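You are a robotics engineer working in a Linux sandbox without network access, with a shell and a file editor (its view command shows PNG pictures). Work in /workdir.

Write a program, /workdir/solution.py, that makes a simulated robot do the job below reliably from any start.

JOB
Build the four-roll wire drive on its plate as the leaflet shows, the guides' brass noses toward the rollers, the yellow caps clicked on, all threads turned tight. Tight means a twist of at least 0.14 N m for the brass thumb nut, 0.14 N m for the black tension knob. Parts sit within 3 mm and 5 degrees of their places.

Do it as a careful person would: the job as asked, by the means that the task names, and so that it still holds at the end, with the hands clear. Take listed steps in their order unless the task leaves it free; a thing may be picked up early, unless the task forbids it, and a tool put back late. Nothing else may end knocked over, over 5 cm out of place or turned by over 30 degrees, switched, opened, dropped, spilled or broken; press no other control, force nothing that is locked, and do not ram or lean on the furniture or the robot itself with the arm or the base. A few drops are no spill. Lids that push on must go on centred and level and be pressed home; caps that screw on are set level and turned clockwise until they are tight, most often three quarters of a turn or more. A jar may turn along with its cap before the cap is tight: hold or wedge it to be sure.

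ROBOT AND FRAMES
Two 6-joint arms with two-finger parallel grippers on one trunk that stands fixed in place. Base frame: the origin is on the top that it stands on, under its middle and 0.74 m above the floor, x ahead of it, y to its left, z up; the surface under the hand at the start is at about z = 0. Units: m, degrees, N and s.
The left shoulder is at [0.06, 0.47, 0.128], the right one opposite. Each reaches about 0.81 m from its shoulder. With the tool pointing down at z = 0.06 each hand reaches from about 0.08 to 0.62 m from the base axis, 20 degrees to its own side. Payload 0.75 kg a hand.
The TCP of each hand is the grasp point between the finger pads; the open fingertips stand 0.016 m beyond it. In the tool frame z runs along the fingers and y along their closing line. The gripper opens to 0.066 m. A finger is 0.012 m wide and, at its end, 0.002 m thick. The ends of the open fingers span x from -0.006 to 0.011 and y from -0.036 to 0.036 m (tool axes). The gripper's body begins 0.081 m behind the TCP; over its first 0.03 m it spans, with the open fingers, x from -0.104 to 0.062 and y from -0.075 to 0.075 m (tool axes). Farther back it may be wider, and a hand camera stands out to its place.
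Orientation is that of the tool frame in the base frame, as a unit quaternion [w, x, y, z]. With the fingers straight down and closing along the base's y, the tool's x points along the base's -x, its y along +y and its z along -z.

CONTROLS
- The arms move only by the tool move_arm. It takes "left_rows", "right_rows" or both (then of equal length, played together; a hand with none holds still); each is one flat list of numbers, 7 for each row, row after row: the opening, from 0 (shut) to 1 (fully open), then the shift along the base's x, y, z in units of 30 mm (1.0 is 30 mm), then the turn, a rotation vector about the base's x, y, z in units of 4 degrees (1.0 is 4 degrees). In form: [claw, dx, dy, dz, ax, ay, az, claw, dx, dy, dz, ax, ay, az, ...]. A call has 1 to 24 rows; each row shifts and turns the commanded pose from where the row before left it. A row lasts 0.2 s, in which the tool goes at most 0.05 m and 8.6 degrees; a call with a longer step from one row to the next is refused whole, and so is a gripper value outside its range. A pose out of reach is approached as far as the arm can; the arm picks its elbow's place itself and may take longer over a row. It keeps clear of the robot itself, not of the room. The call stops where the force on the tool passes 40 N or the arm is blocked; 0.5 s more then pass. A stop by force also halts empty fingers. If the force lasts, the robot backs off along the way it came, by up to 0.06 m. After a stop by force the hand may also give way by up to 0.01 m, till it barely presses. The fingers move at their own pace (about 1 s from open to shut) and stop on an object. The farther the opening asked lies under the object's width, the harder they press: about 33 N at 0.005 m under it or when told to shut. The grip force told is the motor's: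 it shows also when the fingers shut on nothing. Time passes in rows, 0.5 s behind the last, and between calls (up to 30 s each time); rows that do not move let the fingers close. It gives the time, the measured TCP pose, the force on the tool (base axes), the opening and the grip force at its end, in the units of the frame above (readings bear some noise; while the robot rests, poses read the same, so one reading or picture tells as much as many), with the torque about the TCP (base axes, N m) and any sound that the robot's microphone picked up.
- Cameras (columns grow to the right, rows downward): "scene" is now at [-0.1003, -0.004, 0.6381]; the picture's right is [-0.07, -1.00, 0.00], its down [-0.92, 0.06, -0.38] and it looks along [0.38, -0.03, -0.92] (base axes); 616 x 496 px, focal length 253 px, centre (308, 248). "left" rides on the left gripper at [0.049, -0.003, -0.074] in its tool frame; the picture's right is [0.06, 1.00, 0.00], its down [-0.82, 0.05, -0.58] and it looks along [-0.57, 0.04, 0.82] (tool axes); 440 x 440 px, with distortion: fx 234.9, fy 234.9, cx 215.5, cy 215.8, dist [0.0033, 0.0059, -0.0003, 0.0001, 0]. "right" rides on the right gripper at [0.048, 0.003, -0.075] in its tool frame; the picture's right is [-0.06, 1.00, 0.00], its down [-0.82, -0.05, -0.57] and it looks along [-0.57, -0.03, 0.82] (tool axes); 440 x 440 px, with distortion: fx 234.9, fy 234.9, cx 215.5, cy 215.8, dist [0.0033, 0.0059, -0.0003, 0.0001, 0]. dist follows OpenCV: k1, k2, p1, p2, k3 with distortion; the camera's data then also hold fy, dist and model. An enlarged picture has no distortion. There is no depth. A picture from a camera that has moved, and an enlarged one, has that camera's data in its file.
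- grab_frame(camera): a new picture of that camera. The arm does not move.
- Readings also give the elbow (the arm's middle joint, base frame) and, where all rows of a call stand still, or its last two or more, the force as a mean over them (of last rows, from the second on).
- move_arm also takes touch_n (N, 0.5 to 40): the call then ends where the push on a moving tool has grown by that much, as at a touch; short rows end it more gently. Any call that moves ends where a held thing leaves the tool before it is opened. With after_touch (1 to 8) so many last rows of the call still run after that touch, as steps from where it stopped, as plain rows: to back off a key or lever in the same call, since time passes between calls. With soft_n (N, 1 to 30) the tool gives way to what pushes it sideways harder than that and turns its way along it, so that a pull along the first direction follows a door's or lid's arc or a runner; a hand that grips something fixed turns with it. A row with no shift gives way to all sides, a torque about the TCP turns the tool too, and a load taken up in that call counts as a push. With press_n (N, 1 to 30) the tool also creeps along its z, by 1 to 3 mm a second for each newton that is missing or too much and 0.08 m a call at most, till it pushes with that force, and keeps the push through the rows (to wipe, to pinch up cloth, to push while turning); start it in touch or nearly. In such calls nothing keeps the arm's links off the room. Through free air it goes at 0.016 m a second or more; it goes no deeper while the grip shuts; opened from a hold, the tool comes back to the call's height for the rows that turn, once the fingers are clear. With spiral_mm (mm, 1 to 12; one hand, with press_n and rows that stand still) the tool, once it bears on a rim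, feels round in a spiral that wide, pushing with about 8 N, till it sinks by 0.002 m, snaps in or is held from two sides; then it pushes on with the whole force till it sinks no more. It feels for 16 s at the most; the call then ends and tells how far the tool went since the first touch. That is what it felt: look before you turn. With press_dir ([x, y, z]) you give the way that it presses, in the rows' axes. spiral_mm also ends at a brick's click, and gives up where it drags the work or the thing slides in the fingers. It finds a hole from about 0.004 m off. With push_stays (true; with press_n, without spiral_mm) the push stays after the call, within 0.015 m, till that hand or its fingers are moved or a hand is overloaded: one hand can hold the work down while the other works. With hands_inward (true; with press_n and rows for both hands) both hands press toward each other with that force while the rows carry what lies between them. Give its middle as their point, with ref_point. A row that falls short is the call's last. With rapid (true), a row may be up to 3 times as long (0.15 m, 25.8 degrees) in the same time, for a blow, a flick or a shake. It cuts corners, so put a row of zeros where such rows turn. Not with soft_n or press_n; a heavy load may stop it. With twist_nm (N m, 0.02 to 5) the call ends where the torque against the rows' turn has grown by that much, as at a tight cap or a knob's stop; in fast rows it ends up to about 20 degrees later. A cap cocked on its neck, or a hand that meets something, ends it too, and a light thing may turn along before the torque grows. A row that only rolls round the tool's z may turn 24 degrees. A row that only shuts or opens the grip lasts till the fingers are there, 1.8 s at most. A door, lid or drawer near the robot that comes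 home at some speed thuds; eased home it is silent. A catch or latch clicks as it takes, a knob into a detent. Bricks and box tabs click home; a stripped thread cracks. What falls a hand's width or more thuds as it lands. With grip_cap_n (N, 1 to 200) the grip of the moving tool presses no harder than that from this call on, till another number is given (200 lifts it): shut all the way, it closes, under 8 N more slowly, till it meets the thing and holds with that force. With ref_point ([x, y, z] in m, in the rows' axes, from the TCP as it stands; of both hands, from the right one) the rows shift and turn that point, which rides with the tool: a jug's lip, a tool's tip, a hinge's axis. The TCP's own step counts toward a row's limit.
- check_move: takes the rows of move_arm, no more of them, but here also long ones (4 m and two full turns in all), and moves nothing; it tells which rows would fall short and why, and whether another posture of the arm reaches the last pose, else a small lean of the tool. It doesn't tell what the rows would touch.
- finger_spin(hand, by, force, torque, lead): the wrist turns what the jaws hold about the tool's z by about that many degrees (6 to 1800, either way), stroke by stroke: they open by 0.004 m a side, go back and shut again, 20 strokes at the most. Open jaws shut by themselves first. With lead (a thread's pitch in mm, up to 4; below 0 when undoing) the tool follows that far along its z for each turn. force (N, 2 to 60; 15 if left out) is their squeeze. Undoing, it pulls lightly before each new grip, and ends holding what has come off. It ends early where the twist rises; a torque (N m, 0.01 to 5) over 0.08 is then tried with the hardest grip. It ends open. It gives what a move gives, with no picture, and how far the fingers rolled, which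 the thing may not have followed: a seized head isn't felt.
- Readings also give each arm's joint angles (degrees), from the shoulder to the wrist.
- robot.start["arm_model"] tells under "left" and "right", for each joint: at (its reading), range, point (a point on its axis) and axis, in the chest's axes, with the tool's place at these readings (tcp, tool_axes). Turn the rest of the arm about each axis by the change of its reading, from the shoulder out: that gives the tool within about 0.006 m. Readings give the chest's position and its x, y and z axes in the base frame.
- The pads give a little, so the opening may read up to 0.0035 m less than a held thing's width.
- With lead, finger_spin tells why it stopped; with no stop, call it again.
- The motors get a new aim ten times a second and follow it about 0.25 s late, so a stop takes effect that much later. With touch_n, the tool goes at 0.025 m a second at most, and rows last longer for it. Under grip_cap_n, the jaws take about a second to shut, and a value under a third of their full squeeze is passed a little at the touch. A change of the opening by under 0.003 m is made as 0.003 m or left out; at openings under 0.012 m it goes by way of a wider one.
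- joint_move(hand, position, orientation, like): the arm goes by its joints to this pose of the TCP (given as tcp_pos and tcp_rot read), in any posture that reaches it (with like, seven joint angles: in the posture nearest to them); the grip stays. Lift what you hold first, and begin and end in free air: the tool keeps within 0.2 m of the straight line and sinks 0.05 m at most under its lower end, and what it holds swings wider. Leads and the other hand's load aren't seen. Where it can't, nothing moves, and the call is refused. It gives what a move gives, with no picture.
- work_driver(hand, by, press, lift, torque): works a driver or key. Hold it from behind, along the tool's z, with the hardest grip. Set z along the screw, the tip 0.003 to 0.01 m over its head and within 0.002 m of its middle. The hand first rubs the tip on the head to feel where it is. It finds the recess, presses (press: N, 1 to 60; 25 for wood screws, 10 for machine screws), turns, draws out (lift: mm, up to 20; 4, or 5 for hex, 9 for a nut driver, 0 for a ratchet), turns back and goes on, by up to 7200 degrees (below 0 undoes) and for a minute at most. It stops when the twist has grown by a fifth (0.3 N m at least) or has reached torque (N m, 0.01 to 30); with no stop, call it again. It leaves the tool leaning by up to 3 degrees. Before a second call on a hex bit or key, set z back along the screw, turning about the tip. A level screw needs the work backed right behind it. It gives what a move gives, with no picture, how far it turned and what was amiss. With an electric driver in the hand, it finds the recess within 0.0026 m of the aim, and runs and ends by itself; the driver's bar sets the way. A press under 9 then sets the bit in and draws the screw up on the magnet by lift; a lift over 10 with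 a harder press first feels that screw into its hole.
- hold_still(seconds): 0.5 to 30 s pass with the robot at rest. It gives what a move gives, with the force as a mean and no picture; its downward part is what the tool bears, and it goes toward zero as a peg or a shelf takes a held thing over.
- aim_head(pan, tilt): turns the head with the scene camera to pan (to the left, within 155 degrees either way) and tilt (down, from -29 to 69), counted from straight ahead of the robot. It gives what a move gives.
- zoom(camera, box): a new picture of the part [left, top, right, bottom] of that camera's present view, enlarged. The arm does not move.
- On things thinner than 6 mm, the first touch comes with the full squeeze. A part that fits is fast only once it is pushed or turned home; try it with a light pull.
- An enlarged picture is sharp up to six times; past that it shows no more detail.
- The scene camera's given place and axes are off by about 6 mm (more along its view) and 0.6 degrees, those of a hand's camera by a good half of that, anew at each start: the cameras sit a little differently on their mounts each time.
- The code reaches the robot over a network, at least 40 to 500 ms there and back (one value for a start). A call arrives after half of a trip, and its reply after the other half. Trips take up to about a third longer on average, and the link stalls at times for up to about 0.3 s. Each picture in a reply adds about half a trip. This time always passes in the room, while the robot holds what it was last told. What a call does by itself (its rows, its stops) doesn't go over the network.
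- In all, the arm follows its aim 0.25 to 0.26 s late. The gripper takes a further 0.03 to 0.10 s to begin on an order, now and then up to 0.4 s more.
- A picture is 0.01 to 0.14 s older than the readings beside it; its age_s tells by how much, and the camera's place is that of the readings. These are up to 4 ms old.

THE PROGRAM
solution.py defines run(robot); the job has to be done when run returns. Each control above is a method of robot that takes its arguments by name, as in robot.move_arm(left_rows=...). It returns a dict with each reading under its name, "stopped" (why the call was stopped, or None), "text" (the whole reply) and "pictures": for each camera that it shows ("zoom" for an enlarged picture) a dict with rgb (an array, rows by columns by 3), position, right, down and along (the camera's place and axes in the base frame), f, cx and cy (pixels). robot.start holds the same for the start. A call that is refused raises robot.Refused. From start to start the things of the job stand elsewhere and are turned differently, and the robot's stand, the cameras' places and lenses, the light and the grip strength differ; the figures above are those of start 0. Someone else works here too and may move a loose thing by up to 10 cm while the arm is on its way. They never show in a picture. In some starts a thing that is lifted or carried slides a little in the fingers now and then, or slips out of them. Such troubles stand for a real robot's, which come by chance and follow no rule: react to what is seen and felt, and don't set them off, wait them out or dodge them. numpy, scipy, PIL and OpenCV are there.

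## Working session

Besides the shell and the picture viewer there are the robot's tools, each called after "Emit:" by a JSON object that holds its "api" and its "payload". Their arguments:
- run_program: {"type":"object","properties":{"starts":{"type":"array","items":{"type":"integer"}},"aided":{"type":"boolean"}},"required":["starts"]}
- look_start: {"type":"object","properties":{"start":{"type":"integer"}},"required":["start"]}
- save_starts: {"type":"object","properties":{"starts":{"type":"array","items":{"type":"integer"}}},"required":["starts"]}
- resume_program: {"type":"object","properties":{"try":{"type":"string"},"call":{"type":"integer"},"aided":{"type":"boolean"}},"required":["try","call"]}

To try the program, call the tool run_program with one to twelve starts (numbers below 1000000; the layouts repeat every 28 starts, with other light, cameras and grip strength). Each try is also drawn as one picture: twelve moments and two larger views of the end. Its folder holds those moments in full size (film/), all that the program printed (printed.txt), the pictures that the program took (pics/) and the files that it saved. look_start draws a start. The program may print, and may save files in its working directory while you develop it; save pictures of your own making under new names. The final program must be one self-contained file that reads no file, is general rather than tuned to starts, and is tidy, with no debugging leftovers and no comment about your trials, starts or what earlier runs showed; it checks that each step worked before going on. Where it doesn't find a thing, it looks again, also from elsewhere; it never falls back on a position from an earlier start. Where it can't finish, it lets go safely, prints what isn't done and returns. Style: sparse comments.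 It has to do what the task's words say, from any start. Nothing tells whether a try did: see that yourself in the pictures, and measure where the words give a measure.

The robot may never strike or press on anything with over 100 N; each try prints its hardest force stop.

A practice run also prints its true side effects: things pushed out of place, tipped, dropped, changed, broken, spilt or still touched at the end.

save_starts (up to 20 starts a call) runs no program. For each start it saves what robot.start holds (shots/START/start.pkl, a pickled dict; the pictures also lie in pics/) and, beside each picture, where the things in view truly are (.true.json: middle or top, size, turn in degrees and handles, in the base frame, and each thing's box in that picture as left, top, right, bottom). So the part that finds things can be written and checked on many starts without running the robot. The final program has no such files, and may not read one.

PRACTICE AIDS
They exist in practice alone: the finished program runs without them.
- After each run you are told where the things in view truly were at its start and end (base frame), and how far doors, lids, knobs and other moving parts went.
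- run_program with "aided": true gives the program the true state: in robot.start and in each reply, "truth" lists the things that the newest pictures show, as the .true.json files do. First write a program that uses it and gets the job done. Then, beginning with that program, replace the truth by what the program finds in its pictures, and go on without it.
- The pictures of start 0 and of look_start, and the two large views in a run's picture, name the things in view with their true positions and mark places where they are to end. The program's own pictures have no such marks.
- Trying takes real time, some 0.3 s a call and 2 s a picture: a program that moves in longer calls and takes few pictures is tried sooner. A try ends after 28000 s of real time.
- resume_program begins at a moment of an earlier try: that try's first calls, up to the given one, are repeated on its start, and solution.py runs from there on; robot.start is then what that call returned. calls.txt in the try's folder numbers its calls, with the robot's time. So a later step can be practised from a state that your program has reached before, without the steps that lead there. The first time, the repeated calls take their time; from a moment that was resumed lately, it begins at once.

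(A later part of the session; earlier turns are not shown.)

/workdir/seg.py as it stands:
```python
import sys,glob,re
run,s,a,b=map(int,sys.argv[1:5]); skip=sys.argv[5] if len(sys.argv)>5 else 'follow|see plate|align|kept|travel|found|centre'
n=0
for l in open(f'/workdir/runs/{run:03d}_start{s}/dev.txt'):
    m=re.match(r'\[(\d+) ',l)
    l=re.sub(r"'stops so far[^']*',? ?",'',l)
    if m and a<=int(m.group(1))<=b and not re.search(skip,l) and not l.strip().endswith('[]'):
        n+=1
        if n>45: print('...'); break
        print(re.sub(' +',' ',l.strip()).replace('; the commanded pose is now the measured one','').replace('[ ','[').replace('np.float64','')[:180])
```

```bash
cd /workdir && cat src/e_detect.py src/e_grasp.py src/e_calib.py
```

```text
# ---------------------------------------------------------------- finding things in pictures

LEAST_SCORE = 0.48


def from_above(view, image, height, xs, ys):
    """A picture of the view laid out on a level plane, rows along x and columns along y."""
    x, y = np.meshgrid(xs, ys, indexing="ij")
    pixels = view.project(apply(inv(view.pose), np.dstack([x, y, np.full(x.shape, height)])))
    return cv2.remap(image.astype(np.float32), pixels.astype(np.float32), None, cv2.INTER_LINEAR,
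                     borderMode=cv2.BORDER_REPLICATE)


def spot_plate(view):
    """The plate's rough pose, by matching the pattern of its bars, tenons and washers."""
    def detail(image):
        image = np.log(image + 20)
        return image - cv2.GaussianBlur(image, (0, 0), 8)

    xs, ys = np.arange(0, 640, 2.0), np.arange(-420, 420, 2.0)
    image = detail(from_above(view, view.smooth, PLATE_HEIGHT + 3, xs, ys))
    marks = [(corners, MATERIALS[m][0]) for corners, m in plate_solids(UP) if m in ("black", "brass")]
    matches = []
    for yaw in range(-180, 180, 4):
        pattern = np.full((140, 140, 3), MATERIALS["plate"][0], np.float32)
        for corners, colour in marks:
            cells = apply(upright((140, 140, 0), yaw), corners)[:, 1::-1] / 2
            cv2.fillConvexPoly(pattern, cv2.convexHull(np.round(cells * 8).astype(np.int32)), colour, shift=3)
        _, score, _, (j, i) = cv2.minMaxLoc(cv2.matchTemplate(image, detail(pattern), cv2.TM_CCORR))
        matches.append((score, xs[i] + 140, ys[j] + 140, yaw))
    _, x, y, yaw = max(matches)
    return upright((x, y, PLATE_HEIGHT), yaw)


def spot_leaflet(view, plate):
    """The leaflet's pose, from the long bright edge of its foot behind the plate."""
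    xs, ys = plate[0, 3] + np.arange(190, 420, 2.0), np.arange(-480, 480, 2.0)
    grey = np.log(from_above(view, view.smooth.mean(2), 0, xs, ys) + 20)
    rise = np.clip(np.gradient(grey, axis=0), -0.02, 0.08)
    matches = []
    for yaw in np.arange(-10, 10.1, 0.5):
        edge = np.zeros((41, 211), np.float32)
        slant = round(105 * np.sin(yaw * DEG))
        cv2.line(edge, (0, 20 + slant), (210, 20 - slant), 1.0)
        _, score, _, (j, i) = cv2.minMaxLoc(cv2.matchTemplate(rise, edge, cv2.TM_CCORR))
        matches.append((score, xs[i + 20], ys[j + 105], yaw))
    _, x, y, yaw = max(matches)
    return upright((x, y, 0), yaw) @ pose(turn=rot([0, LEAFLET_LEAN * DEG, 0]))


class Colours:
    """Which pixels show each material, judged against the table round them; fixtures are left out."""

    def __init__(self, view, fixtures):
        self.view = view
        hidden = (paint(view, fixtures)[0] > 0).astype(np.uint8)
        rays = (np.dstack(np.meshgrid(*map(np.arange, view.size))) - view.centre) / view.f
        hidden[rays @ view.pose[2, :2] + view.pose[2, 2] > -0.15] = 1
        hidden[[0, -1]] = hidden[:, [0, -1]] = 1
        self.open = cv2.dilate(hidden, np.ones((3, 3))) == 0
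        small, usable = view.smooth[::4, ::4] + 1, self.open[::4, ::4]
        grey = small.mean(2)
        table = np.median(small[usable & (grey >= np.percentile(grey[usable], 25))], axis=0)
        for blur, least, most in ((25, 0.55, 1.6), (12, 0.7, 1.2), (6, 0.75, 1.12)):
            ratio = small / table
            bare = usable & (ratio.min(2) > least) & (ratio.max(2) < most) & (np.ptp(ratio, axis=2) < 0.15)
            weight = np.dstack([bare] * 3).astype(np.float32)
            table = ((cv2.GaussianBlur(small * weight, (0, 0), blur) + 0.01 * table)
                     / (cv2.GaussianBlur(weight, (0, 0), blur) + 0.01))
        r, g, b = np.moveaxis((view.smooth + 1) / cv2.resize(table, tuple(view.size)), 2, 0)
        golden = (r > 1.03 * g) & (r < 1.5 * g) & (r > 0.3)
        self.masks = {name: mask & self.open for name, mask in {
            "black": np.maximum(np.maximum(r, g), b) < 0.6 - 1.5 * np.maximum(abs(r - b) - 0.08, 0),
            "cream": (r > 1.09 * b) & (r < 1.5 * b) & (g > 1.03 * b) & (g > 0.55),
            "white": (b > 1.2) & (r < 1.1 * b),
            "red": (r > 1.45 * g) & (b > 0.78 * g) & (r > 0.5),
            "orange": (r > 1.55 * g) & (b < 0.78 * g) & (r > 0.4),
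            "green": (g > 1.25 * r) & (g > 1.12 * b) & (g > 0.35),
            "blue": (b > 1.3 * r) & (b > 1.08 * g) & (b > 0.4),
            "yellow": golden & (g > 2.2 * b),
            "brass": golden & (g > 1.35 * b) & (g < 3.8 * b),
        }.items()}

    def silhouette(self, stance, T, material):
        solids = stance.seen(T)
        return np.array([False] + [own == material for _, own in solids])[paint(self.view, [(solids, T)])[0]]

    def agreement(self, stance, T, material):
        """The share of a part's silhouette that has its colour, less the share of a rim round it."""
        inside = self.silhouette(stance, T, material)
        rim = cv2.dilate(inside.astype(np.uint8), None, iterations=int(3 * self.view.f / T[2, 3]) + 1) > inside
        mask, shown = self.masks[material], (inside & self.open).sum()
        if shown < max(0.25 * inside.sum(), 30):
            return 0.0
        return mask[inside].sum() / shown - mask[rim].sum() / ((rim & self.open).sum() + 1)

    def share_coloured(self, stance, T, material):
        shown = self.silhouette(stance, T, material) & self.open
        return self.masks[material][shown].sum() / (shown.sum() + 1)

    def share_shown(self, stance, T):
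        corners = self.view.project(apply(T, np.concatenate([corners for corners, _ in stance.solids])))
        inside = self.silhouette(stance, T, stance.kind.material)
        return self.view.contains(corners).mean() * (inside & self.open).sum() / (inside.sum() + 1)

    def rules_out(self, part):
        """Whether the place of a part shows clearly and has nothing of its colours."""
        T = inv(self.view.pose) @ part.frame
        if not 50 < T[2, 3] < 2.0 * self.view.f or self.share_shown(part.stance, T) < 0.7:
            return False
        return all(self.share_coloured(part.stance, T, material) < 0.1 for material in part.kind.colours)

    def nose_evidence(self, stance, T):
        """Positive where brass shows at the place of a guide's nose, negative where it should and does not."""
        return (self.masks["brass"][self.silhouette(stance, T, "brass") & self.open] - 0.2).sum()


class Part:
    """A loose part in an upright frame on the table, with how sure the look was that placed it."""

    def __init__(self, stance, frame, score=0.8):
        self.stance, self.kind, self.score = stance, stance.kind, score
        self.frame = upright(frame[:3, 3], yaw_of(frame) if stance.period else 0)
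        self.pose = self.frame @ stance.rest
        self.middle = frame[:3, 3] + UP * stance.height / 2

    def distance(self, place):
        return np.hypot(*(self.middle - place)[:2])

    def confirms(self, known):
        return self.stance is known.stance and self.distance(known.middle) < 8

    def overrides(self, known):
        return self.score > known.score - (0.3 if self.kind is known.kind else 0.05)


def fit_resting(view, stance, place, fixtures, reach, yaws=None):
    """Fits a part that rests on the table within so many mm of a place."""
    eye, yaws = view.pose[:3, 3], yaws or np.arange(0, stance.period or 1, 15)
    for reach in (reach, 2.0):
        guesses = [inv(view.pose) @ upright((*place[:2], 0), yaw) for yaw in yaws]
        scale = view.f / max(guesses[0][2, 3], 40)
        swept = [sweep(view, stance.seen(T), [T], reach * scale, max(1.0, scale), before=fixtures) for T in guesses]
        T = view.pose @ max(swept, key=lambda result: result[1])[0]
        ray = apply(T, UP * stance.height / 2) - eye
        place, yaws = T[:3, 3] - ray * T[2, 3] / ray[2], [yaw_of(T)]
    T = inv(view.pose) @ upright(place, yaws[0])
    return Fit(view, stance.seen(T), T, [5, 5, 0.8, 0.2, 0.2, 10], (max(3, 2 * scale), 2.5, 2), before=fixtures, spacing=2.0)


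def likely_places(colours, stance):
    """The places on the table where a part's colour gathers."""
    xs, ys, material = np.arange(-45, 720, 3.0), np.arange(-600, 630, 3.0), stance.kind.material
    height = stance.height * (1.0 if material in ("white", "red", "green") else 0.5)
    density = cv2.GaussianBlur(from_above(colours.view, colours.masks[material], height, xs, ys), (0, 0), 3.6)
    peaks = (density > 0.15) & (density < 0.995) & (density == cv2.dilate(density, np.ones((9, 9))))
    return [(xs[i], ys[j], height) for i, j in np.argwhere(peaks)]


def find_part(colours, fixtures, stance, place, farthest):
    """The part that a view shows in this stance near a place, up to so far from the camera; else None."""
    view, kind = colours.view, stance.kind
    seen_at = apply(inv(view.pose), place)
    if not view.contains(view.project(seen_at), 4) or seen_at[2] < 50 or np.linalg.norm(seen_at) > farthest:
        return None
    fit = fit_resting(view, stance, place, fixtures, 10)
    if stance.period == 360:
        T = view.pose @ fit.T
        reverse = fit_resting(view, stance, T[:3, 3], fixtures, 3, [yaw_of(T) + 180])
        fit = max(fit, reverse, key=lambda fit: colours.nose_evidence(stance, fit.T) if kind.is_guide else fit.support)
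    T = fit.T
    if fit.support < 0.35 or abs((view.pose @ T)[2, 3]) > 7 or T[2, 3] < 40:
        return None
    agreement = max(colours.agreement(stance, T, material) for material in kind.colours)
    score = (2 * agreement + fit.support) / 3 * (0.6 + 0.4 * colours.share_shown(stance, T))
    nose_shows = kind is MIDDLE_GUIDE or kind.is_guide and stance.is_lying
    if nose_shows and colours.nose_evidence(stance, T) <= 0:
        score *= 0.6 if T[2, 3] < 200 else 0.95
    if agreement < 0.3 or score < 0.75 * LEAST_SCORE:
        return None
    part = Part(stance, view.pose @ T, score); part.dbg = (agreement, fit.support, colours.share_coloured(stance, T, "brass")); return part #D
    return Part(stance, view.pose @ T, score)


def distinct(parts):
    """The surest of those parts that claim the same place."""
    kept = []
    for part in sorted(parts, key=lambda part: -part.score):
        if all(part.distance(other.middle) > 20 for other in kept):
            kept.append(part)
    return kept


# ---------------------------------------------------------------- grasps and the room they need

LEANS = (0, 10, -10, 20, -20, 30, -30)
RIGHTING_LEANS, LAYING_LEANS = (-45, 50), (-70, 70, -90, 90, -110, 110, -130, 135)
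FOOT_WIDTHS = {NUT: 27.0, KNOB: 19.5}
PAD_DEPTH = 12.0


class Obstacle:
    """The upright box or cylinder round a solid, reaching down without end."""

    def __init__(self, corners, T):
        low, high = corners.min(0), corners.max(0)
        middle, half = (low + high)[:2] / 2, (high - low)[:2] / 2
        is_round = np.linalg.norm(corners[:, :2] - middle, axis=1).max() < 1.05 * half.min()
        self.radius = half.min() if is_round else 0.0
        self.half = half - self.radius
        self.to_own = inv(T @ pose((*middle, high[2])))

    def distance(self, points):
        p = apply(self.to_own, points)
        beyond = np.abs(p[..., :2]) - self.half
        side = np.linalg.norm(np.maximum(beyond, 0), axis=-1) + np.minimum(beyond.max(-1), 0) - self.radius
        return np.hypot(np.maximum(side, 0), np.maximum(p[..., 2], 0)) + np.minimum(np.maximum(side, p[..., 2]), 0)


def clearance(obstacles, points, enough=30.0):
    """The least distance of each set of points (the last two axes) from the obstacles."""
    flat = points.reshape(-1, 3)
    least = np.full(len(flat), enough)
    for obstacle in obstacles:
        near = np.abs(flat @ obstacle.to_own[0, :3] + obstacle.to_own[0, 3]) < obstacle.half[0] + obstacle.radius + enough
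        if near.any():
            least[near] = np.minimum(least[near], obstacle.distance(flat[near]))
    return least.reshape(points.shape[:-1]).min(-1)


def finger_points(opening):
    """Points along the fingers' edges, most closely toward their tips."""
    (lower, _), _, (upper, _), _ = fingers(opening)
    rim = np.r_[np.eye(4), [[0, 0.5, 0, 0.5]]]
    shares = np.r_[0:0.5:0.06, 0.6:1.01:0.2][:, None, None]
    points = np.r_[(rim @ (lower[:4] * (1 - shares) + lower[4:] * shares)).reshape(-1, 3), upper]
    return np.r_[points, points * [1, -1, 1]]


class Grasp:
    """A way to hold a part: the hand turned about the part's axis and leaning about its closing line.

    With a skew the hand comes down askew to a guide, which the fingers turn straight as they shut.
    """

    def __init__(self, kind, turn, lean, skew=0):
        self.kind, self.turn, self.lean, self.skew = kind, turn, lean, skew
        lengthwise = kind.is_guide and turn % 180 != 0
        self.width, pads = 23.0 if lengthwise else kind.grip_width, (0, 0, kind.grip_height + FINGERTIP - PAD_DEPTH)
        if lengthwise and abs(lean) < 60:  # above the noses
            pads = (-3.5 * np.sign(lean) * (lean in RIGHTING_LEANS), 0, 30)
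        elif lengthwise or abs(lean) > 120:  # by the foot
            self.width, pads = FOOT_WIDTHS.get(kind, self.width), (0, 0, 3 if kind is NUT else 6)
        self.span = self.width + 0.4 * abs(skew)
        self.frame = upright((0, 0, 0), turn) @ pose(pads)
        self.hold = pose((0 if kind in THREADED else 2.5, 0, PAD_DEPTH)) @ inv(tool_at((0, 0, 0), 0, lean))
        self.style = (lean, turn % kind.period if kind.is_guide else 0)
        self.awkwardness = min(5, (lean / 20) ** 2) + 4 * lengthwise + abs(skew) / 4
        self.opening = FULL_OPENING

    def tool(self, T):
        """The tool's pose for the part at pose T."""
        return T @ upright((0, 0, 0), self.skew) @ self.frame @ inv(self.hold)


def best_grasps(arms, obstacles, kind, T, lift, gaps, leans=LEANS, skews=(0,)):
    """For each arm and style of grasp, the cost and the best grasp that is free from a pose to so far above it."""
    turns = [(turn, skew) for turn in range(0, 360, 90 if kind.is_guide else 15) for skew in skews
             if not skew or kind.is_guide and turn % 180 == 0]
    grasps = [Grasp(kind, turn, lean, skew) for lean in leans for turn, skew in turns]
    grasps = [grasp for grasp in grasps if abs(grasp.tool(T)[2, 1]) < 0.1 and grasp.tool(T)[2, 2] < -0.55]
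    if not grasps:
        return {}
    tools = np.array([grasp.tool(T) for grasp in grasps])
    close = [obstacle for obstacle in obstacles if obstacle.distance(T[:3, 3]) < 130]
    hands = np.array([apply(tool, HAND) for tool in tools])
    body_room = np.minimum(clearance(obstacles, hands), hands[..., 2].min(1) + 4)
    finger_room = np.array([clearance(close, np.array([apply(tool, finger_points(grasp.span + 2 * gap))
                                                       for grasp, tool in zip(grasps, tools)])) for gap in gaps])
    margins = np.minimum(finger_room, 1.5 * np.array(gaps)[:, None])
    best = {}
    for grasp, tool, room, margin in zip(grasps, tools, body_room, margins.T):
        grasp.opening = grasp.span + 2 * gaps[margin.argmax()]
        grasp.room = margin.max()
        if room < 10 or grasp.room < 1.5:
            continue
        for arm in arms:
            ease = min(arm.ease(tool), arm.ease(raised(tool, lift)))
            if ease < 0:
                continue
            twist = wrap(yaw_of(tool) + 180 - arm.bearing(T[:3, 3])[0])
            cost = grasp.awkwardness + 12 / grasp.room + 20 / room + 12 / (ease + 4) + (twist / 120) ** 2
            if cost < best.get((arm, grasp.style), (np.inf,))[0]:
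                best[arm, grasp.style] = cost, grasp
    return best


# ---------------------------------------------------------------- calibration

UNITS = np.array([1, 1, 1, DEG, DEG, DEG])


class Sighting:
    """A fitted pose in a hand camera's frame, weighted by the fit's and the readings' uncertainty."""

    def __init__(self, arm, view, fit):
        R, t = fit.T[:3, :3], fit.T[:3, 3]
        carry = np.block([[R, np.cross(t, R.T).T], [np.zeros((3, 3)), R]])
        spread = carry @ np.linalg.inv(fit.information) @ carry.T + np.diag((UNITS * ([0.25] * 3 + [0.08] * 3)) ** 2)
        self.arm, self.q, self.T = arm, view.q, fit.T
        self.weight = np.linalg.cholesky(np.linalg.inv(spread)).T

    def miss(self, expected):
        return self.weight @ step_of(expected @ inv(self.T))


class Calibration:
    """Solves for the joints' errors, the cameras' mounts and the plate's place from what the hands saw."""

    ARM_SPREAD = np.array([2, 2, 2, 3, 3, 3, 0.15, 0.15, 0.3, 5, 5, 5, 0.35, 0.35, 0.35])
    PLATE_SPREAD = np.array([8, 8, 0.3, 0.8])

    def __init__(self, arms, plate):
        self.arms, self.plate, self.first_plate = arms, plate, plate
        self.of_fingers, self.of_plate = [], []
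        self.x = np.zeros(34)

    def adopt(self, x):
        for arm, part in zip(self.arms, x[:30].reshape(2, 15)):
            arm.errors, arm.mount = part[:9], arm.reported_mount @ nudge(part[9:] * UNITS)
        self.plate = self.first_plate @ upright(x[30:33], x[33])

    def misses(self, x):
        self.adopt(x)
        return np.concatenate([x / np.r_[self.ARM_SPREAD, self.ARM_SPREAD, self.PLATE_SPREAD],
                               *(s.miss(inv(s.arm.mount)) for s in self.of_fingers),
                               *(s.miss(inv(s.arm.true_pose(s.q) @ s.arm.mount) @ self.plate) for s in self.of_plate)])

    def solve(self):
        self.x = least_squares(self.misses, self.x, loss="soft_l1", f_scale=3, max_nfev=15, ftol=1e-3).x
        self.adopt(self.x)

    def see_fingers(self, arm, view):
        solids, T = view.fingers[0]
        start, _ = sweep(view, solids, [pose((0, 0, depth)) @ T for depth in (-8, -4, 0, 4, 8)], 36, 3)
        fit = Fit(view, solids, start, [5, 5, 5, 0.4, 0.4, 0.4], (8, 5, 3, 2, 2))
        log('fingers', arm.side, fit.support, fit.count, step_of(fit.T @ arm.reported_mount) / UNITS) #D
        if fit.support > 0.5 and fit.count > 40:
            self.of_fingers.append(Sighting(arm, view, fit))
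            self.solve()
            return True
        return False
```

```bash
cd /workdir && python seg.py 017 4 368 400 'see plate|TEXT' | cut -c1-260 | head -50
```

```text
[368 0] align [0.39 -0.96] 6.28 -0.08
[369 580] follow left 3 q [63. 41. 60. 15. 51. -34.] way [0. 0. 0. 1. -1. 0.] lag [0.09 1.43 0.47 -0.57 0.01 0.23] dq [0.03 -0.07 0.1 -0.41 -0.11 0.06] err [0.69 0.42 0.06]
[370 0] align [-1.02 -0.43] 6.85 -0.17
[371 582] follow left 1 q [63. 41. 60. 15. 51. -34.] way [0. 0. 0. 1. 0. 0.] lag [0.09 1.38 0.59 -0.65 -0.17 0.3 ] dq [0.03 -0.12 0.21 -0.44 -0.22 0.14] err [0.81 0.63 -0.15]
[372 0] align [-1.06 -0.35] 6.9 -0.18
[373 583] follow left 1 q [63. 41. 60. 15. 51. -34.] way [0. 0. 0. 1. 0. 0.] lag [0.1 1.38 0.59 -0.7 -0.18 0.4 ] dq [0.04 -0.12 0.22 -0.45 -0.22 0.23] err [0.71 0.58 -0.06]
[374 0] align [-1.09 -0.33] 7.07 -0.26
[375 585] follow left 1 q [63. 41. 60. 15. 51. -34.] way [0. 0. 0. 1. 0. 0.] lag [0.11 1.4 0.56 -0.76 -0.18 0.3 ] dq [0.04 -0.1 0.18 -0.46 -0.22 0.14] err [0.75 0.46 -0.1 ]
[376 0] align [-1.08 -0.29] 7.23 -0.28
[377 587] follow left 1 q [63. 41. 60. 15. 51. -34.] way [0. 0. 0. 1. 0. 0.] lag [0.12 1.37 0.6 -0.79 -0.17 0.28] dq [0.05 -0.13 0.22 -0.45 -0.21 0.12] err [0.53 0.53 -0.03]
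[378 0] align [-1.11 -0.18] 7.35 -0.31
[379 590] follow left 3 q [63. 41. 60. 15. 51. -34.] way [0. 0. 0. 1. 1. 0.] lag [0.09 1.38 0.58 -0.41 -0.49 0.24] dq [0.03 -0.11 0.2 -0.02 -0.47 0.08] err [0.34 -0.58 0.57]
[380 0] align [-0.36 0.67] 8.0 -0.4
[381 592] follow left 4 q [63. 42. 60. 15. 51. -34.] way [0. 1. 0. 0. 0. 0.] lag [0.09 0.05 0.49 0.01 -0.35 0.2 ] dq [0.03 -0.61 0.11 0.08 -0.37 0.03] err [0.28 -1.25 6.56]
[381 592] PUSH orange outlet guide (right) [-1.59 -0.5 10.67 -0.18 0.9 0.54] [1. -2. 2.1]
[383 596] WIGGLE 2 [-2.45 -1.29 10.54 -0.06 1.29 0.92] [-0.6 -1.4 -0.3]
[385 601] WIGGLE 4 [-3.46 -2.6 10.85 0.1 1.81 1.41] [3.3 -4.9 2.1]
[386 0] hold kept 0.54 0.76
[386 0] hold 7 0.65 202 [3.37 -0.11 1.46 0.16 0.62 0.84] width 13.0
[387 0] ENTERED 10 [-3.41 -2.36 10.73 0.16 1.76 1.39] [3.3 -4.9 2.1]
[387 0] TROUBLE orange outlet guide (right) the orange outlet guide (right) did not go onto its peg
[390 606] follow left 2 q [62. 41. 60. 15. 52. -34.] way [1. 0. 1. 1. -1. -1.] lag [-0.37 1.49 -0.08 -0.25 -0.07 0.02] dq [-0.16 -0. -0.12 0.14 -0.18 -0.44] err [1.87 -0.33 1.21]
[391 0] hold kept 0.58 0.76
[391 0] hold 1 0.7 218 [3.24 -0.13 1.57 0.12 0.76 0.77] width 13.0
[392 0] align [-0.33 -0.09] 11.52 0.62
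[393 609] follow left 3 q [63. 42. 60. 15. 52. -34.] way [0. 1. 0. 1. 0. 1.] lag [0.11 1.03 0.37 -0.6 0.05 -0.35] dq [0.07 0.37 0.01 -0.23 0.04 -0.22] err [-0.44 0.4 -4.31]
[394 0] align [-0. -0.29] 0.54 0.39
[395 611] follow left 2 q [62. 43. 59. 15. 53. -34.] way [0. 1. 0. 0. 0. 0.] lag [0.06 0.72 0.12 -0.28 0.2 0.2 ] dq [0.02 -0.04 -0.24 -0.2 0.19 0.09] err [0.38 -0.25 1.65]
[395 611] PUSH orange outlet guide (right) [0.71 -0.06 5.63 0.36 -0.4 -0.44] [-0.7 0.4 0.3]
[396 0] hold kept 0.63 0.7
[397 0] ENTERED 10 [0.17 -0.32 5.64 0.32 -0.27 -0.42] [-0.7 0.4 0.3]
[398 614] follow left 2 q [63. 43. 60. 15. 51. -34.] way [1. -1. 1. -1. -1. 1.] lag [-0.28 2.38 -0.21 0.23 0.22 -0.14] dq [-0.03 0.04 -0.21 -0.02 0.14 0.03] err [0.44 -0.27 0.75]
```

```bash
cd /workdir && python seg.py 017 5 238 266 'see plate|TEXT' | cut -c1-260 | head -40; cat src/c_fit.py | sed -n 1,175p
```

```text
[238 338] follow right 3 q [61. 27. 77. 15. 75. -91.] way [0. 0. 0. -1. 1. 0.] lag [0.36 0.95 0.65 0.17 -0.67 0.01] dq [0.12 -0.22 0.13 0.14 -0.38 -0.05] err [-0.84 1.29 1.25]
[239 0] align [0.52 -1.34] 4.41 -0.0
[240 340] follow right 3 q [61. 27. 76. 15. 76. -91.] way [0. 0. 0. -1. 1. 0.] lag [0.31 0.96 0.37 0.18 -0.36 -0. ] dq [0.07 -0.2 -0.15 0.12 -0.02 -0.06] err [-0.48 1.16 2.58]
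[241 0] align [0.23 -1.38] 7.07 -0.0
[242 342] follow right 3 q [61. 27. 76. 15. 76. -91.] way [0. 0. 0. -1. 1. 0.] lag [0.29 0.99 0.76 0.37 -0.61 0.05] dq [0.05 -0.18 0.24 0.3 -0.27 -0.01] err [-1.2 0.6 0.57]
[243 0] align [1.41 -0.52] 7.21 -0.0
[244 343] follow right 1 q [61. 27. 76. 15. 76. -91.] way [0. 0. 0. -1. 0. 0.] lag [0.32 0.92 0.74 0.37 -0.63 0.02] dq [0.08 -0.24 0.22 0.26 -0.41 -0.04] err [-1. 1.11 1.13]
[245 0] align [1.01 -1.06] 7.98 -0.0
[246 345] follow right 3 q [61. 27. 76. 15. 77. -91.] way [0. 0. 0. -1. 1. 0.] lag [0.3 0.93 0.5 0.32 -0.5 0.02] dq [0.06 -0.24 -0.02 0.16 -0.12 -0.04] err [-0.63 0.96 2.23]
[247 0] align [0.68 -1.19] 9.62 -0.0
[248 347] follow right 3 q [61. 28. 75. 15. 77. -91.] way [0. 1. 0. -1. 1. 0.] lag [0.26 0.73 0.26 0.32 -0.32 0.03] dq [0.02 0.26 -0.26 0.14 0.08 -0.03] err [-0.16 1.05 -0.7 ]
[249 0] align [0.64 -0.76] 4.31 -0.0
[250 350] follow right 5 q [61. 30. 74. 16. 78. -91.] way [0. 1. 0. 0. 0. 0.] lag [0.28 0.23 -0.13 0.15 -0.09 -0.03] dq [0.03 -0.33 -0.65 0.16 0.12 -0.09] err [0.64 2.92 6.21]
[250 350] PUSH red feed roller (front right) [-0.45 3. 23.99 -1.25 0.57 0.64] [-1.3 -1.6 3.3]
[252 354] WIGGLE 2 [-0.7 4.31 24.1 -0.81 0.77 0.51] [0. -1. 2.8]
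[254 358] WIGGLE 4 [-0.55 6.89 24.15 -0.08 1.14 0.17] [0.7 1.2 0.6]
[255 0] hold kept 0.68 1.0
[255 0] hold 1 1.0 324 [0.55 0.1 -0.97 0.31 1.39 0.47] width 35.0
[256 0] ENTERED 24 [-0.14 6.99 23.88 -0.91 0.38 0.09] [0.7 1.2 0.6]
[256 0] TROUBLE red feed roller (front right) the red feed roller (front right) did not go onto its peg
[259 363] follow right 2 q [60. 26. 77. 17. 75. -92.] way [-1. -1. 1. 1. -1. -1.] lag [0.25 2.26 0.11 -0.18 -0.32 0.41] dq [-0.31 0.4 0.02 0.06 -0.28 0.04] err [2.65 -0.31 -3.42]
[260 0] hold kept 1.0 1.0
[261 0] align [-2.72 0.68] 7.21 0.0
[262 365] follow right 3 q [60. 27. 77. 18. 76. -92.] way [0. 1. 0. 1. 1. 0.] lag [0.27 0.5 0.65 -0.31 -0.45 -0.05] dq [0.07 -0.06 0.12 -0.09 -0.06 -0.11] err [-0.45 -0.23 -0.17]
[263 0] align [0.45 0.61] 6.86 0.0
[264 367] follow right 3 q [60. 27. 77. 18. 76. -92.] way [0. 0. 0. 0. -1. 0.] lag [0.27 1.02 0.33 -0.27 0.16 -0.01] dq [0.07 -0.24 -0.19 -0.25 0.25 -0.07] err [0.11 -0.12 2.73]
[265 0] align [0.06 -0.02] 9.54 0.0
[266 369] follow right 1 q [60. 27. 76. 18. 77. -92.] way [0. 1. 0. 0. 0. 0.] lag [0.3 0.64 0.77 -0.18 -0.53 -0.03] dq [0.1 0.1 0.24 -0.16 -0.31 -0.1 ] err [-0.29 -0.07 -2.23]
# ---------------------------------------------------------------- fitting shapes to pictures

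class View:
    """An undistorted picture with its lens and the camera pose that the robot reports."""

    def __init__(self, picture):
        self.rgb = np.asarray(picture["rgb"])
        self.smooth = cv2.GaussianBlur(self.rgb.astype(np.float32), (0, 0), 0.7)
        self.size = np.array(self.rgb.shape[1::-1])
        self.f = picture["f"]
        self.centre = np.array([picture["cx"], picture["cy"]]) - 0.5
        axes = np.array([picture[k] for k in ("right", "down", "along")], float).T
        self.reported = pose(np.array(picture["position"]) * 1000, Rotation.from_matrix(axes).as_matrix())

    def project(self, points):
        return points[..., :2] / np.maximum(points[..., 2:], 5.0) * self.f + self.centre

    def contains(self, pixels, margin=0):
        return np.all((pixels >= margin) & (pixels <= self.size - 1 - margin), axis=-1)

    def sample(self, pixels):
        grid = pixels.reshape(len(pixels), -1, 2).astype(np.float32)
        found = cv2.remap(self.smooth, grid, None, cv2.INTER_LINEAR, borderMode=cv2.BORDER_REPLICATE)
        return found.reshape(*pixels.shape[:-1], 3)


def contrast_table():
    """For each pair of materials, the colour direction that rises from the first to the second."""
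    table = np.zeros((len(MATERIALS), len(MATERIALS), 3))
    for i, (inner, inner_spread) in enumerate(MATERIALS.values()):
        for j, (outer, outer_spread) in enumerate(MATERIALS.values()):
            if inner is None or outer is None:
                continue
            change = np.subtract(outer, inner)
            spread = np.outer(inner, inner) * inner_spread ** 2 + np.outer(outer, outer) * outer_spread ** 2
            way = np.linalg.solve(spread + 150 * np.eye(3), change)
            if way @ change > 1.5:
                table[i, j] = way / np.linalg.norm(way)
    return table


CONTRAST = contrast_table()
MATERIAL_INDEX = {name: i for i, name in enumerate(MATERIALS)}


def paint(view, bodies):
    """Paints convex solids back to front; gives the picture of their numbers and their hulls."""
    numbers = np.zeros(view.rgb.shape[:2], np.int16)
    hulls = []
    for solids, T in bodies:
        for corners, _ in solids:
            points = apply(T, corners)
            pixels = view.project(points)
            order = cv2.convexHull(pixels.astype(np.float32), returnPoints=False)[:, 0]
            hulls.append((corners[order], pixels[order], points[order, 2]))
            if points[:, 2].max() > 5:
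                cv2.fillConvexPoly(numbers, np.round(pixels[order] * 8).astype(np.int32), len(hulls), shift=3)
    return numbers, hulls


class Outline:
    """Points along the visible, contrasting silhouettes of a body at pose T in the camera frame."""

    def __init__(self, view, solids, T, behind=(), before=(), ground="table", spacing=3.0, gap=2.0):
        bodies = [*behind, (solids, T), *before]
        numbers, hulls = paint(view, bodies)
        material = np.array([MATERIAL_INDEX[ground]] + [MATERIAL_INDEX[m] for body, _ in bodies for _, m in body])
        first = sum(len(body) for body, _ in behind)
        points, normals, owner = [np.zeros((0, 3))], [np.zeros((0, 2))], [np.zeros(0, int)]
        for k in range(first, first + len(solids)):
            corners, pixels, depth = hulls[k]
            sides = np.roll(pixels, -1, 0) - pixels
            length = np.hypot(*sides.T) + 1e-9
            usable = length * (np.minimum(depth, np.roll(depth, -1)) > 5)
            ends = np.cumsum(usable)
            along = np.arange(spacing / 2, ends[-1], spacing)
            i = np.searchsorted(ends, along)
            j = (i + 1) % len(pixels)
            share = 1 - (ends[i] - along) / length[i]
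            share = share * depth[i] / (share * depth[i] + (1 - share) * depth[j])
            points.append(corners[i] + (corners[j] - corners[i]) * share[:, None])
            normals.append(sides[i][:, ::-1] * [1, -1] / length[i, None])
            owner.append(np.full(len(i), k + 1))
        points, normals, owner = map(np.concatenate, (points, normals, owner))
        pixels = view.project(apply(T, points))
        seen = view.contains(pixels, 2 * gap + 1)
        points, normals, owner, pixels = points[seen], normals[seen], owner[seen], pixels[seen]
        inner, outer, beyond = (numbers[tuple(np.round(pixels + normals * d).astype(int).T[::-1])]
                                for d in (-gap, 0.6 * gap, 1.6 * gap))
        way = CONTRAST[material[owner], material[outer]]
        keep = (material[inner] == material[owner]) & (outer < owner) & (material[beyond] == material[outer])
        any_colour = np.isin([material[owner], material[outer]], [MATERIAL_INDEX["face"], MATERIAL_INDEX["side"]]).any(0)
        usable = (material[owner] != material[outer]) & (np.maximum(material[owner], material[outer]) < MATERIAL_INDEX["mixed"])
        keep &= way.any(1) | any_colour & usable
        self.view = view
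        self.points, self.normals, self.pixels, self.way = points[keep], normals[keep], pixels[keep], way[keep]
        self.solid = owner[keep] - first - 1

    def __len__(self):
        return len(self.points)

    def rise(self, change):
        """Changes of colour (points by candidates by 3) as measured along the contrast expected at each point."""
        return np.where(self.way.any(1)[:, None], np.einsum("nkc,nc->nk", change, self.way), np.linalg.norm(change, axis=2))

    def scores(self, pixels, reach):
        """How well each candidate set of pixels (points by candidates by 2) lies on edges."""
        across = self.normals[:, None] * reach
        return np.tanh(self.rise(self.view.sample(pixels + across) - self.view.sample(pixels - across)) / 40).mean(0)

    def edges(self, reach):
        """Offset along each normal to the most likely edge, and its steepness."""
        steps = np.arange(-reach - 1.5, reach + 1.6, 0.5)
        profile = self.view.sample(self.pixels[:, None] + steps[:, None] * self.normals[:, None])
        slope = self.rise(profile[:, 4:] - profile[:, :-4]) / 2
        low, mid, high = slope[:, :-2], slope[:, 1:-1], slope[:, 2:]
        steps = steps[3:-3]
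        merit = mid * (mid >= low) * (mid >= high) * np.exp(-0.5 * (steps / reach) ** 2)
        best = np.arange(len(mid)), merit.argmax(1)
        bend = np.minimum(low[best] - 2 * mid[best] + high[best], -1e-6)
        offset = steps[best[1]] + np.clip(0.25 * (low[best] - high[best]) / bend, -0.25, 0.25)
        return offset, mid[best] * (merit[best] > 0)

    def jacobian(self, T):
        """Pixels of motion along each normal for a small step of the body in its own frame."""
        p = apply(T, self.points)
        pull = np.c_[self.normals, -(self.normals * p[:, :2]).sum(1) / p[:, 2]] * self.view.f / p[:, 2:] @ T[:3, :3]
        return np.c_[pull, np.cross(self.points, pull)]


class Fit:
    """Refines a body's pose in the camera frame. Spread is the prior's in the body frame (mm, degrees)."""

    def __init__(self, view, solids, T, spread, reaches=(6, 4, 2.5, 2), prior=None, around=None, **scene):
        prior = T if prior is None else prior
        belief = np.diag(1 / (np.array(spread, float) * [1, 1, 1, DEG, DEG, DEG]) ** 2)
        self.T, self.support, self.count, self.information = T, 0.0, 0, belief
        for reach in reaches:
            line = Outline(view, solids, T, **scene, **(around(T) if around else {}))
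            if len(line) < 12:
                self.support, self.count = 0.0, 0
                return
            offset, steepness = line.edges(reach)
            found = line.pixels + line.normals * offset[:, None]
            trust = np.clip((steepness - 1.0) / 8, 0, 1)
            for scale in (reach, reach / 2, reach / 3, reach / 4):
                miss = ((found - view.project(apply(T, line.points))) * line.normals).sum(1)
                weight = trust / (1 + (miss / scale) ** 2) ** 2
                J = line.jacobian(T)
                self.information = J.T @ (J * weight[:, None]) + belief
                T = T @ nudge(np.linalg.solve(self.information, J.T @ (weight * miss) - belief @ step_of(inv(prior) @ T)))
            self.good = (np.abs(miss) < 1.0) & (steepness > 2.0)
            self.T, self.support, self.count = T, self.good.mean(), int(self.good.sum())
            self.line, self.found, self.weight = line, found, weight


def sweep(view, solids, poses, reach, stride=2.0, **scene):
    """Slides the outline of each candidate pose over the picture; gives the best pose and its score."""
    offsets = np.arange(-reach, reach + 0.1, stride)
    shifts = np.stack(np.meshgrid(offsets, offsets), -1).reshape(-1, 2)
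    best, best_score = poses[0], -1.0
    for T in poses:
        line = Outline(view, solids, T, spacing=5.0, **scene)
        if len(line) < 8:
            continue
        scores = line.scores(line.pixels[:, None] + shifts, stride)
        if scores.max() > best_score:
            middle = apply(T, line.points).mean(0)
            moved = middle + np.r_[shifts[scores.argmax()] * middle[2] / view.f, 0]
            best, best_score = pose(moved - middle) @ T, scores.max()
    return best, best_score
```

```bash
cd /workdir && for r in 015 016 017; do for d in runs/${r}_start*; do grep -B1 -h "WIGGLE 2" $d/dev.txt >/dev/null; grep -E "PUSH|WIGGLE|ENTERED" $d/dev.txt | grep -B1 -A2 "WIGGLE 2" | grep -v '^--' | sed "s|^|$(basename $d) |" | cut -c1-150; done; done | head -90
```

```text
015_start10 [97 161] PUSH brass thumb nut (front left) off (tool xy) [ 0.05 -0.3 ] 0.3 depth 2.42 [ 0.64  0.79 30.58  3.79 -1.3  -0.01] [2.6 7.4 7.1]
015_start10 [98 164] WIGGLE 2 2.41 [ 0.61  0.94 30.59  3.88 -1.24 -0.04] [-0.6 -3.1 -2.9]
015_start10 [99 168] WIGGLE 4 2.73 [ 0.45  0.87 30.27  3.95 -0.95 -0.14] [-1.2 -1.3 -0.1]
015_start10 [201 337] PUSH brass thumb nut (front left) off (tool xy) [-1.58  0.49] 1.66 depth -19.76 [ 0.57  4.07 52.76  2.39 -2.25  0.28] [-0.3 -1.4
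015_start10 [202 341] WIGGLE 2 -19.88 [ 1.19  4.51 52.88  2.47 -2.29  0.24] [1.5 6.9 6.8]
015_start10 [203 344] WIGGLE 4 -19.94 [ 3.4   3.51 52.94  2.09 -2.44  0.02] [-2.4 -5.6 -2.5]
015_start10 [222 363] PUSH brass thumb nut (front left) off (tool xy) [-2.58 -2.11] 3.33 depth -22.91 [ 3.12  3.79 55.91  2.33 -0.14 -0.41] [-1.7 -4.6
015_start10 [223 367] WIGGLE 2 -21.69 [ 4.07  3.08 54.69  2.11 -0.19 -0.51] [-0.5 -1.2 -0.2]
015_start10 [224 371] WIGGLE 4 -20.54 [ 4.42  2.02 53.54  1.81 -0.08 -0.59] [-0.7 -0.2 -1.9]
015_start10 [243 389] PUSH brass thumb nut (front left) off (tool xy) [-2.8  -3.29] 4.34 depth -20.74 [ 4.05  2.71 53.74  4.84  4.52 -1.22] [-2.2 -3.7
015_start10 [244 393] WIGGLE 2 -22.39 [ 4.56  2.87 55.39  5.16  4.48 -1.16] [-1.3 -3.6  0. ]
015_start10 [245 396] WIGGLE 4 -23.38 [ 5.63  2.16 56.38  5.12  4.38 -1.34] [-2.1 -2.7  0.4]
015_start10 [370 644] PUSH black tension knob (left) off (tool xy) [-0.06  0.3 ] 0.3 depth 5.31 [ 1.03  0.39 32.19  0.17  0.24  0.17] [ 1.5 -0.6 -0.2]
015_start10 [547 933] PUSH black hub gear (front right) off (tool xy) [-0.63 -3.58] 3.66 depth -10.16 [  7.71  -2.4   34.16 -13.33   3.81   0.98] [-3.
015_start10 [548 936] WIGGLE 2 -15.05 [ 12.59  -2.95  39.05 -14.48   3.11   1.51] [ 1.7  1.6 -1.5]
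015_start10 [549 940] WIGGLE 4 -17.89 [ 17.59  -4.6   41.89 -16.08   2.58   2.02] [ 0.8  1.5 -3. ]
015_start10 [569 963] PUSH black hub gear (front right) off (tool xy) [-2.28 -4.07] 4.67 depth -8.89 [  9.89  -0.06  32.89 -14.17   3.76   1.07] [-2.6
015_start10 [570 967] WIGGLE 2 -13.82 [ 15.1   -1.05  37.82 -15.56   3.04   1.56] [-0.3 -0.4 -2.4]
015_start10 [571 971] WIGGLE 4 -20.63 [ 20.35  -0.7   44.63 -16.57   2.25   2.  ] [-1.7 -4.5 -3.3]
015_start10 [591 994] PUSH black hub gear (front right) off (tool xy) [-1.97 -4.43] 4.85 depth -8.9 [  9.93  -1.25  32.9  -14.79   3.94   1.56] [-3.6 
015_start10 [592 998] WIGGLE 2 -14.99 [ 15.28  -0.8   38.99 -15.65   3.16   2.06] [ 2.2  5.2 -0.2]
015_start10 [593 1002] WIGGLE 4 -18.52 [ 20.55  -0.23  42.52 -16.9    2.48   2.51] [-1.2 -3.4 -3.4]
015_start10 [616 1039] PUSH black hub gear (front right) off (tool xy) [-0.06  0.53] 0.54 depth -7.47 [ 0.81 -2.97 31.47 -0.77 -0.9   0.04] [-0.4 -2. 
015_start10 [617 1043] WIGGLE 2 -7.16 [-0.08 -3.48 31.16 -0.78 -0.9  -0.17] [ 0.  -1.8  1.8]
015_start10 [618 1046] WIGGLE 4 -7.25 [-0.13 -3.08 31.25 -0.79 -0.79 -0.2 ] [-0.1 -2.1  0.7]
015_start10 [624 1056] PUSH black hub gear (front right) off (tool xy) [0.1  0.36] 0.37 depth -6.86 [ 1.32 -0.95 30.86 13.9  -2.01 -0.24] [-2.4  2.4  
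015_start10 [625 1060] WIGGLE 2 -6.88 [ 0.81 -0.5  30.88 14.02 -1.99 -0.29] [-1.  -0.2 -0.5]
015_start10 [626 1064] WIGGLE 4 -6.34 [-1.76 -1.13 30.34 13.97 -1.81 -0.49] [-0.3 -1.8  1.3]
015_start10 [633 1074] PUSH black hub gear (front right) off (tool xy) [0.42 0.08] 0.44 depth -9.6 [ 2.28 -3.74 33.6  -0.78 -0.76 -0.2 ] [ 0.9 -2.   8
015_start10 [634 1078] WIGGLE 2 -9.32 [ 1.52 -4.75 33.32 -0.99 -0.89 -0.3 ] [ 1.  -3.4  2.5]
015_start10 [635 1082] WIGGLE 4 -6.62 [-0.84 -3.69 30.62 -0.66 -0.79 -0.34] [-1.2  1.3  0.3]
015_start10 [671 1130] PUSH black hub gear (front right) off (tool xy) [-2.82 -0.48] 2.9 depth -23.63 [ 2.57 -6.01 47.63  0.56  0.48  0.23] [-3.   8.1
015_start10 [672 1134] WIGGLE 2 -24.02 [ 2.53 -5.81 48.02  0.56  0.57  0.29] [-0.1 -0.9  5.3]
015_start10 [673 1138] WIGGLE 4 -24.0 [ 2.41 -5.46 48.    0.63  0.83  0.5 ] [-0.1 -0.9  4.5]
015_start10 [692 1158] PUSH black hub gear (front right) off (tool xy) [-2.47 -0.48] 2.53 depth -23.68 [ 2.38 -5.03 47.68  8.1   5.67  0.57] [-1.4  5.
015_start10 [693 1162] WIGGLE 2 -24.17 [ 2.53 -4.77 48.17  8.02  5.76  0.65] [ 1.3 -1.4  2.4]
015_start10 [694 1166] WIGGLE 4 -24.07 [ 2.45 -4.54 48.07  8.25  5.94  0.69] [ 1.3 -2.2  4.3]
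015_start10 [714 1190] PUSH black hub gear (front right) off (tool xy) [-1.9  -0.74] 2.12 depth -24.41 [ 1.67 -4.6  48.41  0.27  0.   -0.39] [-3.5  9.
015_start10 [715 1194] WIGGLE 2 -24.91 [ 1.64 -4.26 48.91  0.16  0.08 -0.31] [ 0.1 -2.1  3.9]
015_start10 [716 1198] WIGGLE 4 -24.51 [ 0.78 -3.33 48.51  0.2   0.21 -0.3 ] [ 0.1 -2.3  5.3]
015_start10 [755 1246] PUSH red feed roller (front right) off (tool xy) [-1.48 -0.56] 1.58 depth -15.55 [ 5.14  5.18 39.55 -0.19  3.92 -3.78] [-0.4 -3
015_start10 [756 1250] WIGGLE 2 -15.75 [ 5.4   5.11 39.75 -0.1   4.1  -4.03] [-1.2 -2.8 -0.8]
015_start10 [757 1254] WIGGLE 4 -15.56 [ 5.67  5.28 39.56  0.11  4.22 -4.28] [-1.1 -1.7  3. ]
015_start10 [777 1274] PUSH red feed roller (front right) off (tool xy) [-2.48 -1.25] 2.78 depth -18.42 [  3.96   2.98  42.42 -16.73  22.92  -2.66] [-
015_start10 [778 1278] WIGGLE 2 -18.63 [  4.11   2.7   42.63 -16.61  23.21  -2.81] [-0.6 -2.5 -0.9]
015_start10 [779 1281] WIGGLE 4 -18.53 [  4.26   2.64  42.53 -16.41  23.46  -2.95] [ 0.1 -0.1  3.6]
015_start10 [799 1303] PUSH red feed roller (front right) off (tool xy) [-2.01 -1.4 ] 2.64 depth -13.43 [ 5.97  5.11 37.43 -0.31  7.14 -4.76] [-1.4 -0
015_start10 [800 1307] WIGGLE 2 -13.46 [ 6.07  4.93 37.46 -0.15  7.18 -4.72] [1.4 2.4 0.5]
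015_start10 [801 1310] WIGGLE 4 -13.19 [ 6.14  4.58 37.19  0.06  7.26 -4.74] [1.3 2.3 1. ]
015_start2 [94 143] PUSH brass thumb nut (front left) off (tool xy) [-0.12  0.14] 0.18 depth 1.88 [ 0.97  1.12 31.12  3.88 -1.81  0.31] [1.2 4.4 6. ]
015_start2 [95 147] WIGGLE 2 1.91 [ 0.81  1.15 31.09  3.95 -1.52  0.18] [-0.5 -5.8 -3.7]
015_start2 [96 151] WIGGLE 4 2.25 [ 0.79  1.11 30.75  3.9  -1.3   0.09] [1.5 3.5 1.8]
015_start2 [200 306] PUSH brass thumb nut (front left) off (tool xy) [-2.5   0.44] 2.54 depth -20.25 [ 1.19  4.38 53.25  1.65  0.37 -0.09] [-0.8 -0.2 
015_start2 [201 310] WIGGLE 2 -20.24 [ 1.28  4.12 53.24  1.52  0.4  -0.1 ] [-0.1  2.1  2.6]
015_start2 [202 314] WIGGLE 4 -20.02 [ 1.31  4.62 53.02  1.54  0.52 -0.13] [1.1 7.6 6.6]
015_start2 [221 333] PUSH brass thumb nut (front left) off (tool xy) [-2.76  0.41] 2.8 depth -20.45 [ 0.88  3.72 53.45 -0.46  1.03 -0.08] [-2.  -3.9 1
015_start2 [222 337] WIGGLE 2 -20.52 [ 1.06  3.49 53.52 -0.7   1.21 -0.13] [-3.  -7.2 -1.9]
015_start2 [223 341] WIGGLE 4 -20.3 [ 1.13  3.19 53.3  -0.88  1.27  0.05] [1.7 7.  7.5]
015_start2 [242 357] PUSH brass thumb nut (front left) off (tool xy) [-2.94  0.  ] 2.96 depth -20.12 [ 1.05  3.97 53.12  0.8   0.59  0.16] [-1.2 -4.7 
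015_start2 [243 361] WIGGLE 2 -20.1 [ 0.98  3.64 53.1   0.74  0.72  0.15] [0.9 1.8 4. ]
015_start2 [244 365] WIGGLE 4 -19.99 [ 1.02  3.59 52.99  0.83  0.88  0.22] [-0.7  2.3  6.9]
015_start2 [375 602] PUSH black tension knob (left) off (tool xy) [0.39 0.21] 0.44 depth 5.21 [ 0.75 -0.02 32.29 -0.73  0.03  0.9 ] [ 0.3 -0.1 -0.8]
015_start3 [209 309] PUSH brass thumb nut (front left) off (tool xy) [-2.64  1.5 ] 3.04 depth -18.23 [ 0.52  6.11 51.23  1.33 -3.69  0.52] [-3.9 -7.6 
015_start3 [210 313] WIGGLE 2 -19.0 [ 0.33  7.3  52.    1.42 -3.59  0.47] [-1.1 -3.2 -1. ]
015_start3 [211 316] WIGGLE 4 -17.99 [ 0.11  8.18 50.99  1.46 -3.58  0.36] [-0.4 -1.1  1. ]
015_start3 [231 336] PUSH brass thumb nut (front left) off (tool xy) [-4.98 -0.45] 5.0 depth -17.81 [ 2.28  5.47 50.81 -0.45 -1.76  0.42] [-3.  -6.  2
015_start3 [232 339] WIGGLE 2 -17.44 [ 2.41  6.37 50.44 -0.27 -1.82  0.44] [ 0.1 -0.5  3.6]
015_start3 [233 343] WIGGLE 4 -18.2 [ 3.24  6.5  51.2  -0.08 -1.99  0.41] [-1.4 -3.4  1.1]
015_start3 [252 361] PUSH brass thumb nut (front left) off (tool xy) [-4.56 -1.26] 4.73 depth -22.65 [ 2.64  3.68 55.65  0.23 -2.2   0.32] [-0.6 -2.9 
015_start3 [253 364] WIGGLE 2 -21.97 [ 2.12  1.78 54.97 -0.21 -1.93  0.33] [-1.6 -3.4 -0.4]
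015_start3 [254 368] WIGGLE 4 -29.95 [ 3.13  3.22 62.95  0.82 -2.33  0.16] [-0.2  0.2  4.8]
015_start3 [379 610] PUSH black tension knob (left) off (tool xy) [0.41 0.16] 0.44 depth 4.09 [ 0.15  0.53 33.41  0.38  0.28  0.04] [ 1.3 -2.3 -0.1]
015_start4 [202 343] PUSH brass thumb nut (front left) off (tool xy) [-2.25  1.7 ] 2.82 depth -17.77 [ 1.47  6.66 50.77 -0.36 -2.68  0.92] [-2.2 -1.6 
015_start4 [203 347] WIGGLE 2 -17.67 [ 2.18  8.02 50.67 -0.09 -2.72  0.88] [1.9 6.  6.4]
015_start4 [204 351] WIGGLE 4 -16.99 [ 2.97  9.95 49.99  0.11 -2.9   0.92] [-0.5 -0.8  0.9]
015_start4 [223 371] PUSH brass thumb nut (front left) off (tool xy) [-4.08  1.76] 4.48 depth -18.91 [ 2.42  9.27 51.91 -9.94 -1.11  0.5 ] [-1.8 -2.7 
015_start4 [224 375] WIGGLE 2 -18.59 [ 3.2  10.96 51.59 -9.58 -1.28  0.51] [-2.4 -4.4  0. ]
015_start4 [225 379] WIGGLE 4 -18.61 [ 3.3  11.19 51.61 -9.7  -1.31  0.48] [-4.3 -9.  -2.3]
015_start4 [245 403] PUSH brass thumb nut (front left) off (tool xy) [-2.55  0.42] 2.58 depth -17.72 [ 2.44  5.08 50.72 -9.05  4.61 -0.83] [-4.4 -7.2 
015_start4 [246 407] WIGGLE 2 -17.92 [ 3.33  6.07 50.92 -8.86  4.41 -0.83] [0.8 2.4 4. ]
015_start4 [247 411] WIGGLE 4 -17.42 [ 3.87  6.37 50.42 -8.85  4.53 -0.91] [-0.4 -0.4 -0.5]
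015_start4 [375 660] PUSH black tension knob (left) off (tool xy) [ 0.11 -0.37] 0.39 depth 5.1 [ 1.12  0.41 32.4   0.38 -0.28  0.03] [-1.5  1.7 -0.9]
015_start4 [558 970] PUSH black hub gear (front right) off (tool xy) [-1.09 -2.43] 2.8 depth -4.72 [-4.92 -6.03 28.72  2.85 12.3  -4.74] [-0.6  2.3 -0
015_start4 [559 974] WIGGLE 2 -5.51 [-6.73 -7.41 29.51  2.9  13.67 -4.93] [ 0.4  0.  -1.6]
015_start4 [560 978] WIGGLE 4 -7.74 [-8.98 -9.4  31.74  2.9  15.12 -5.1 ] [ 0.4  1.3 -2.5]
015_start4 [580 1002] PUSH black hub gear (front right) off (tool xy) [-1.44 -3.5 ] 3.95 depth -7.64 [-4.43 -6.62 31.64  2.95 11.92 -3.06] [-2.4  4.6 
015_start4 [581 1006] WIGGLE 2 -11.12 [-6.2  -9.22 35.12  2.77 13.37 -3.25] [-0.6  2.  -1.5]
015_start4 [582 1010] WIGGLE 4 -14.26 [ -7.68 -11.54  38.26   2.67  14.62  -3.4 ] [-1.   1.1 -2. ]
015_start4 [602 1035] PUSH black hub gear (front right) off (tool xy) [-0.48 -3.54] 3.62 depth -1.51 [-2.55 -5.65 25.51  5.74 10.57 -3.58] [ 1.1 -2.2 
015_start4 [603 1039] WIGGLE 2 -3.11 [-4.83 -7.7  27.11  5.75 11.95 -3.77] [-1.9  1.9 -1.9]
```

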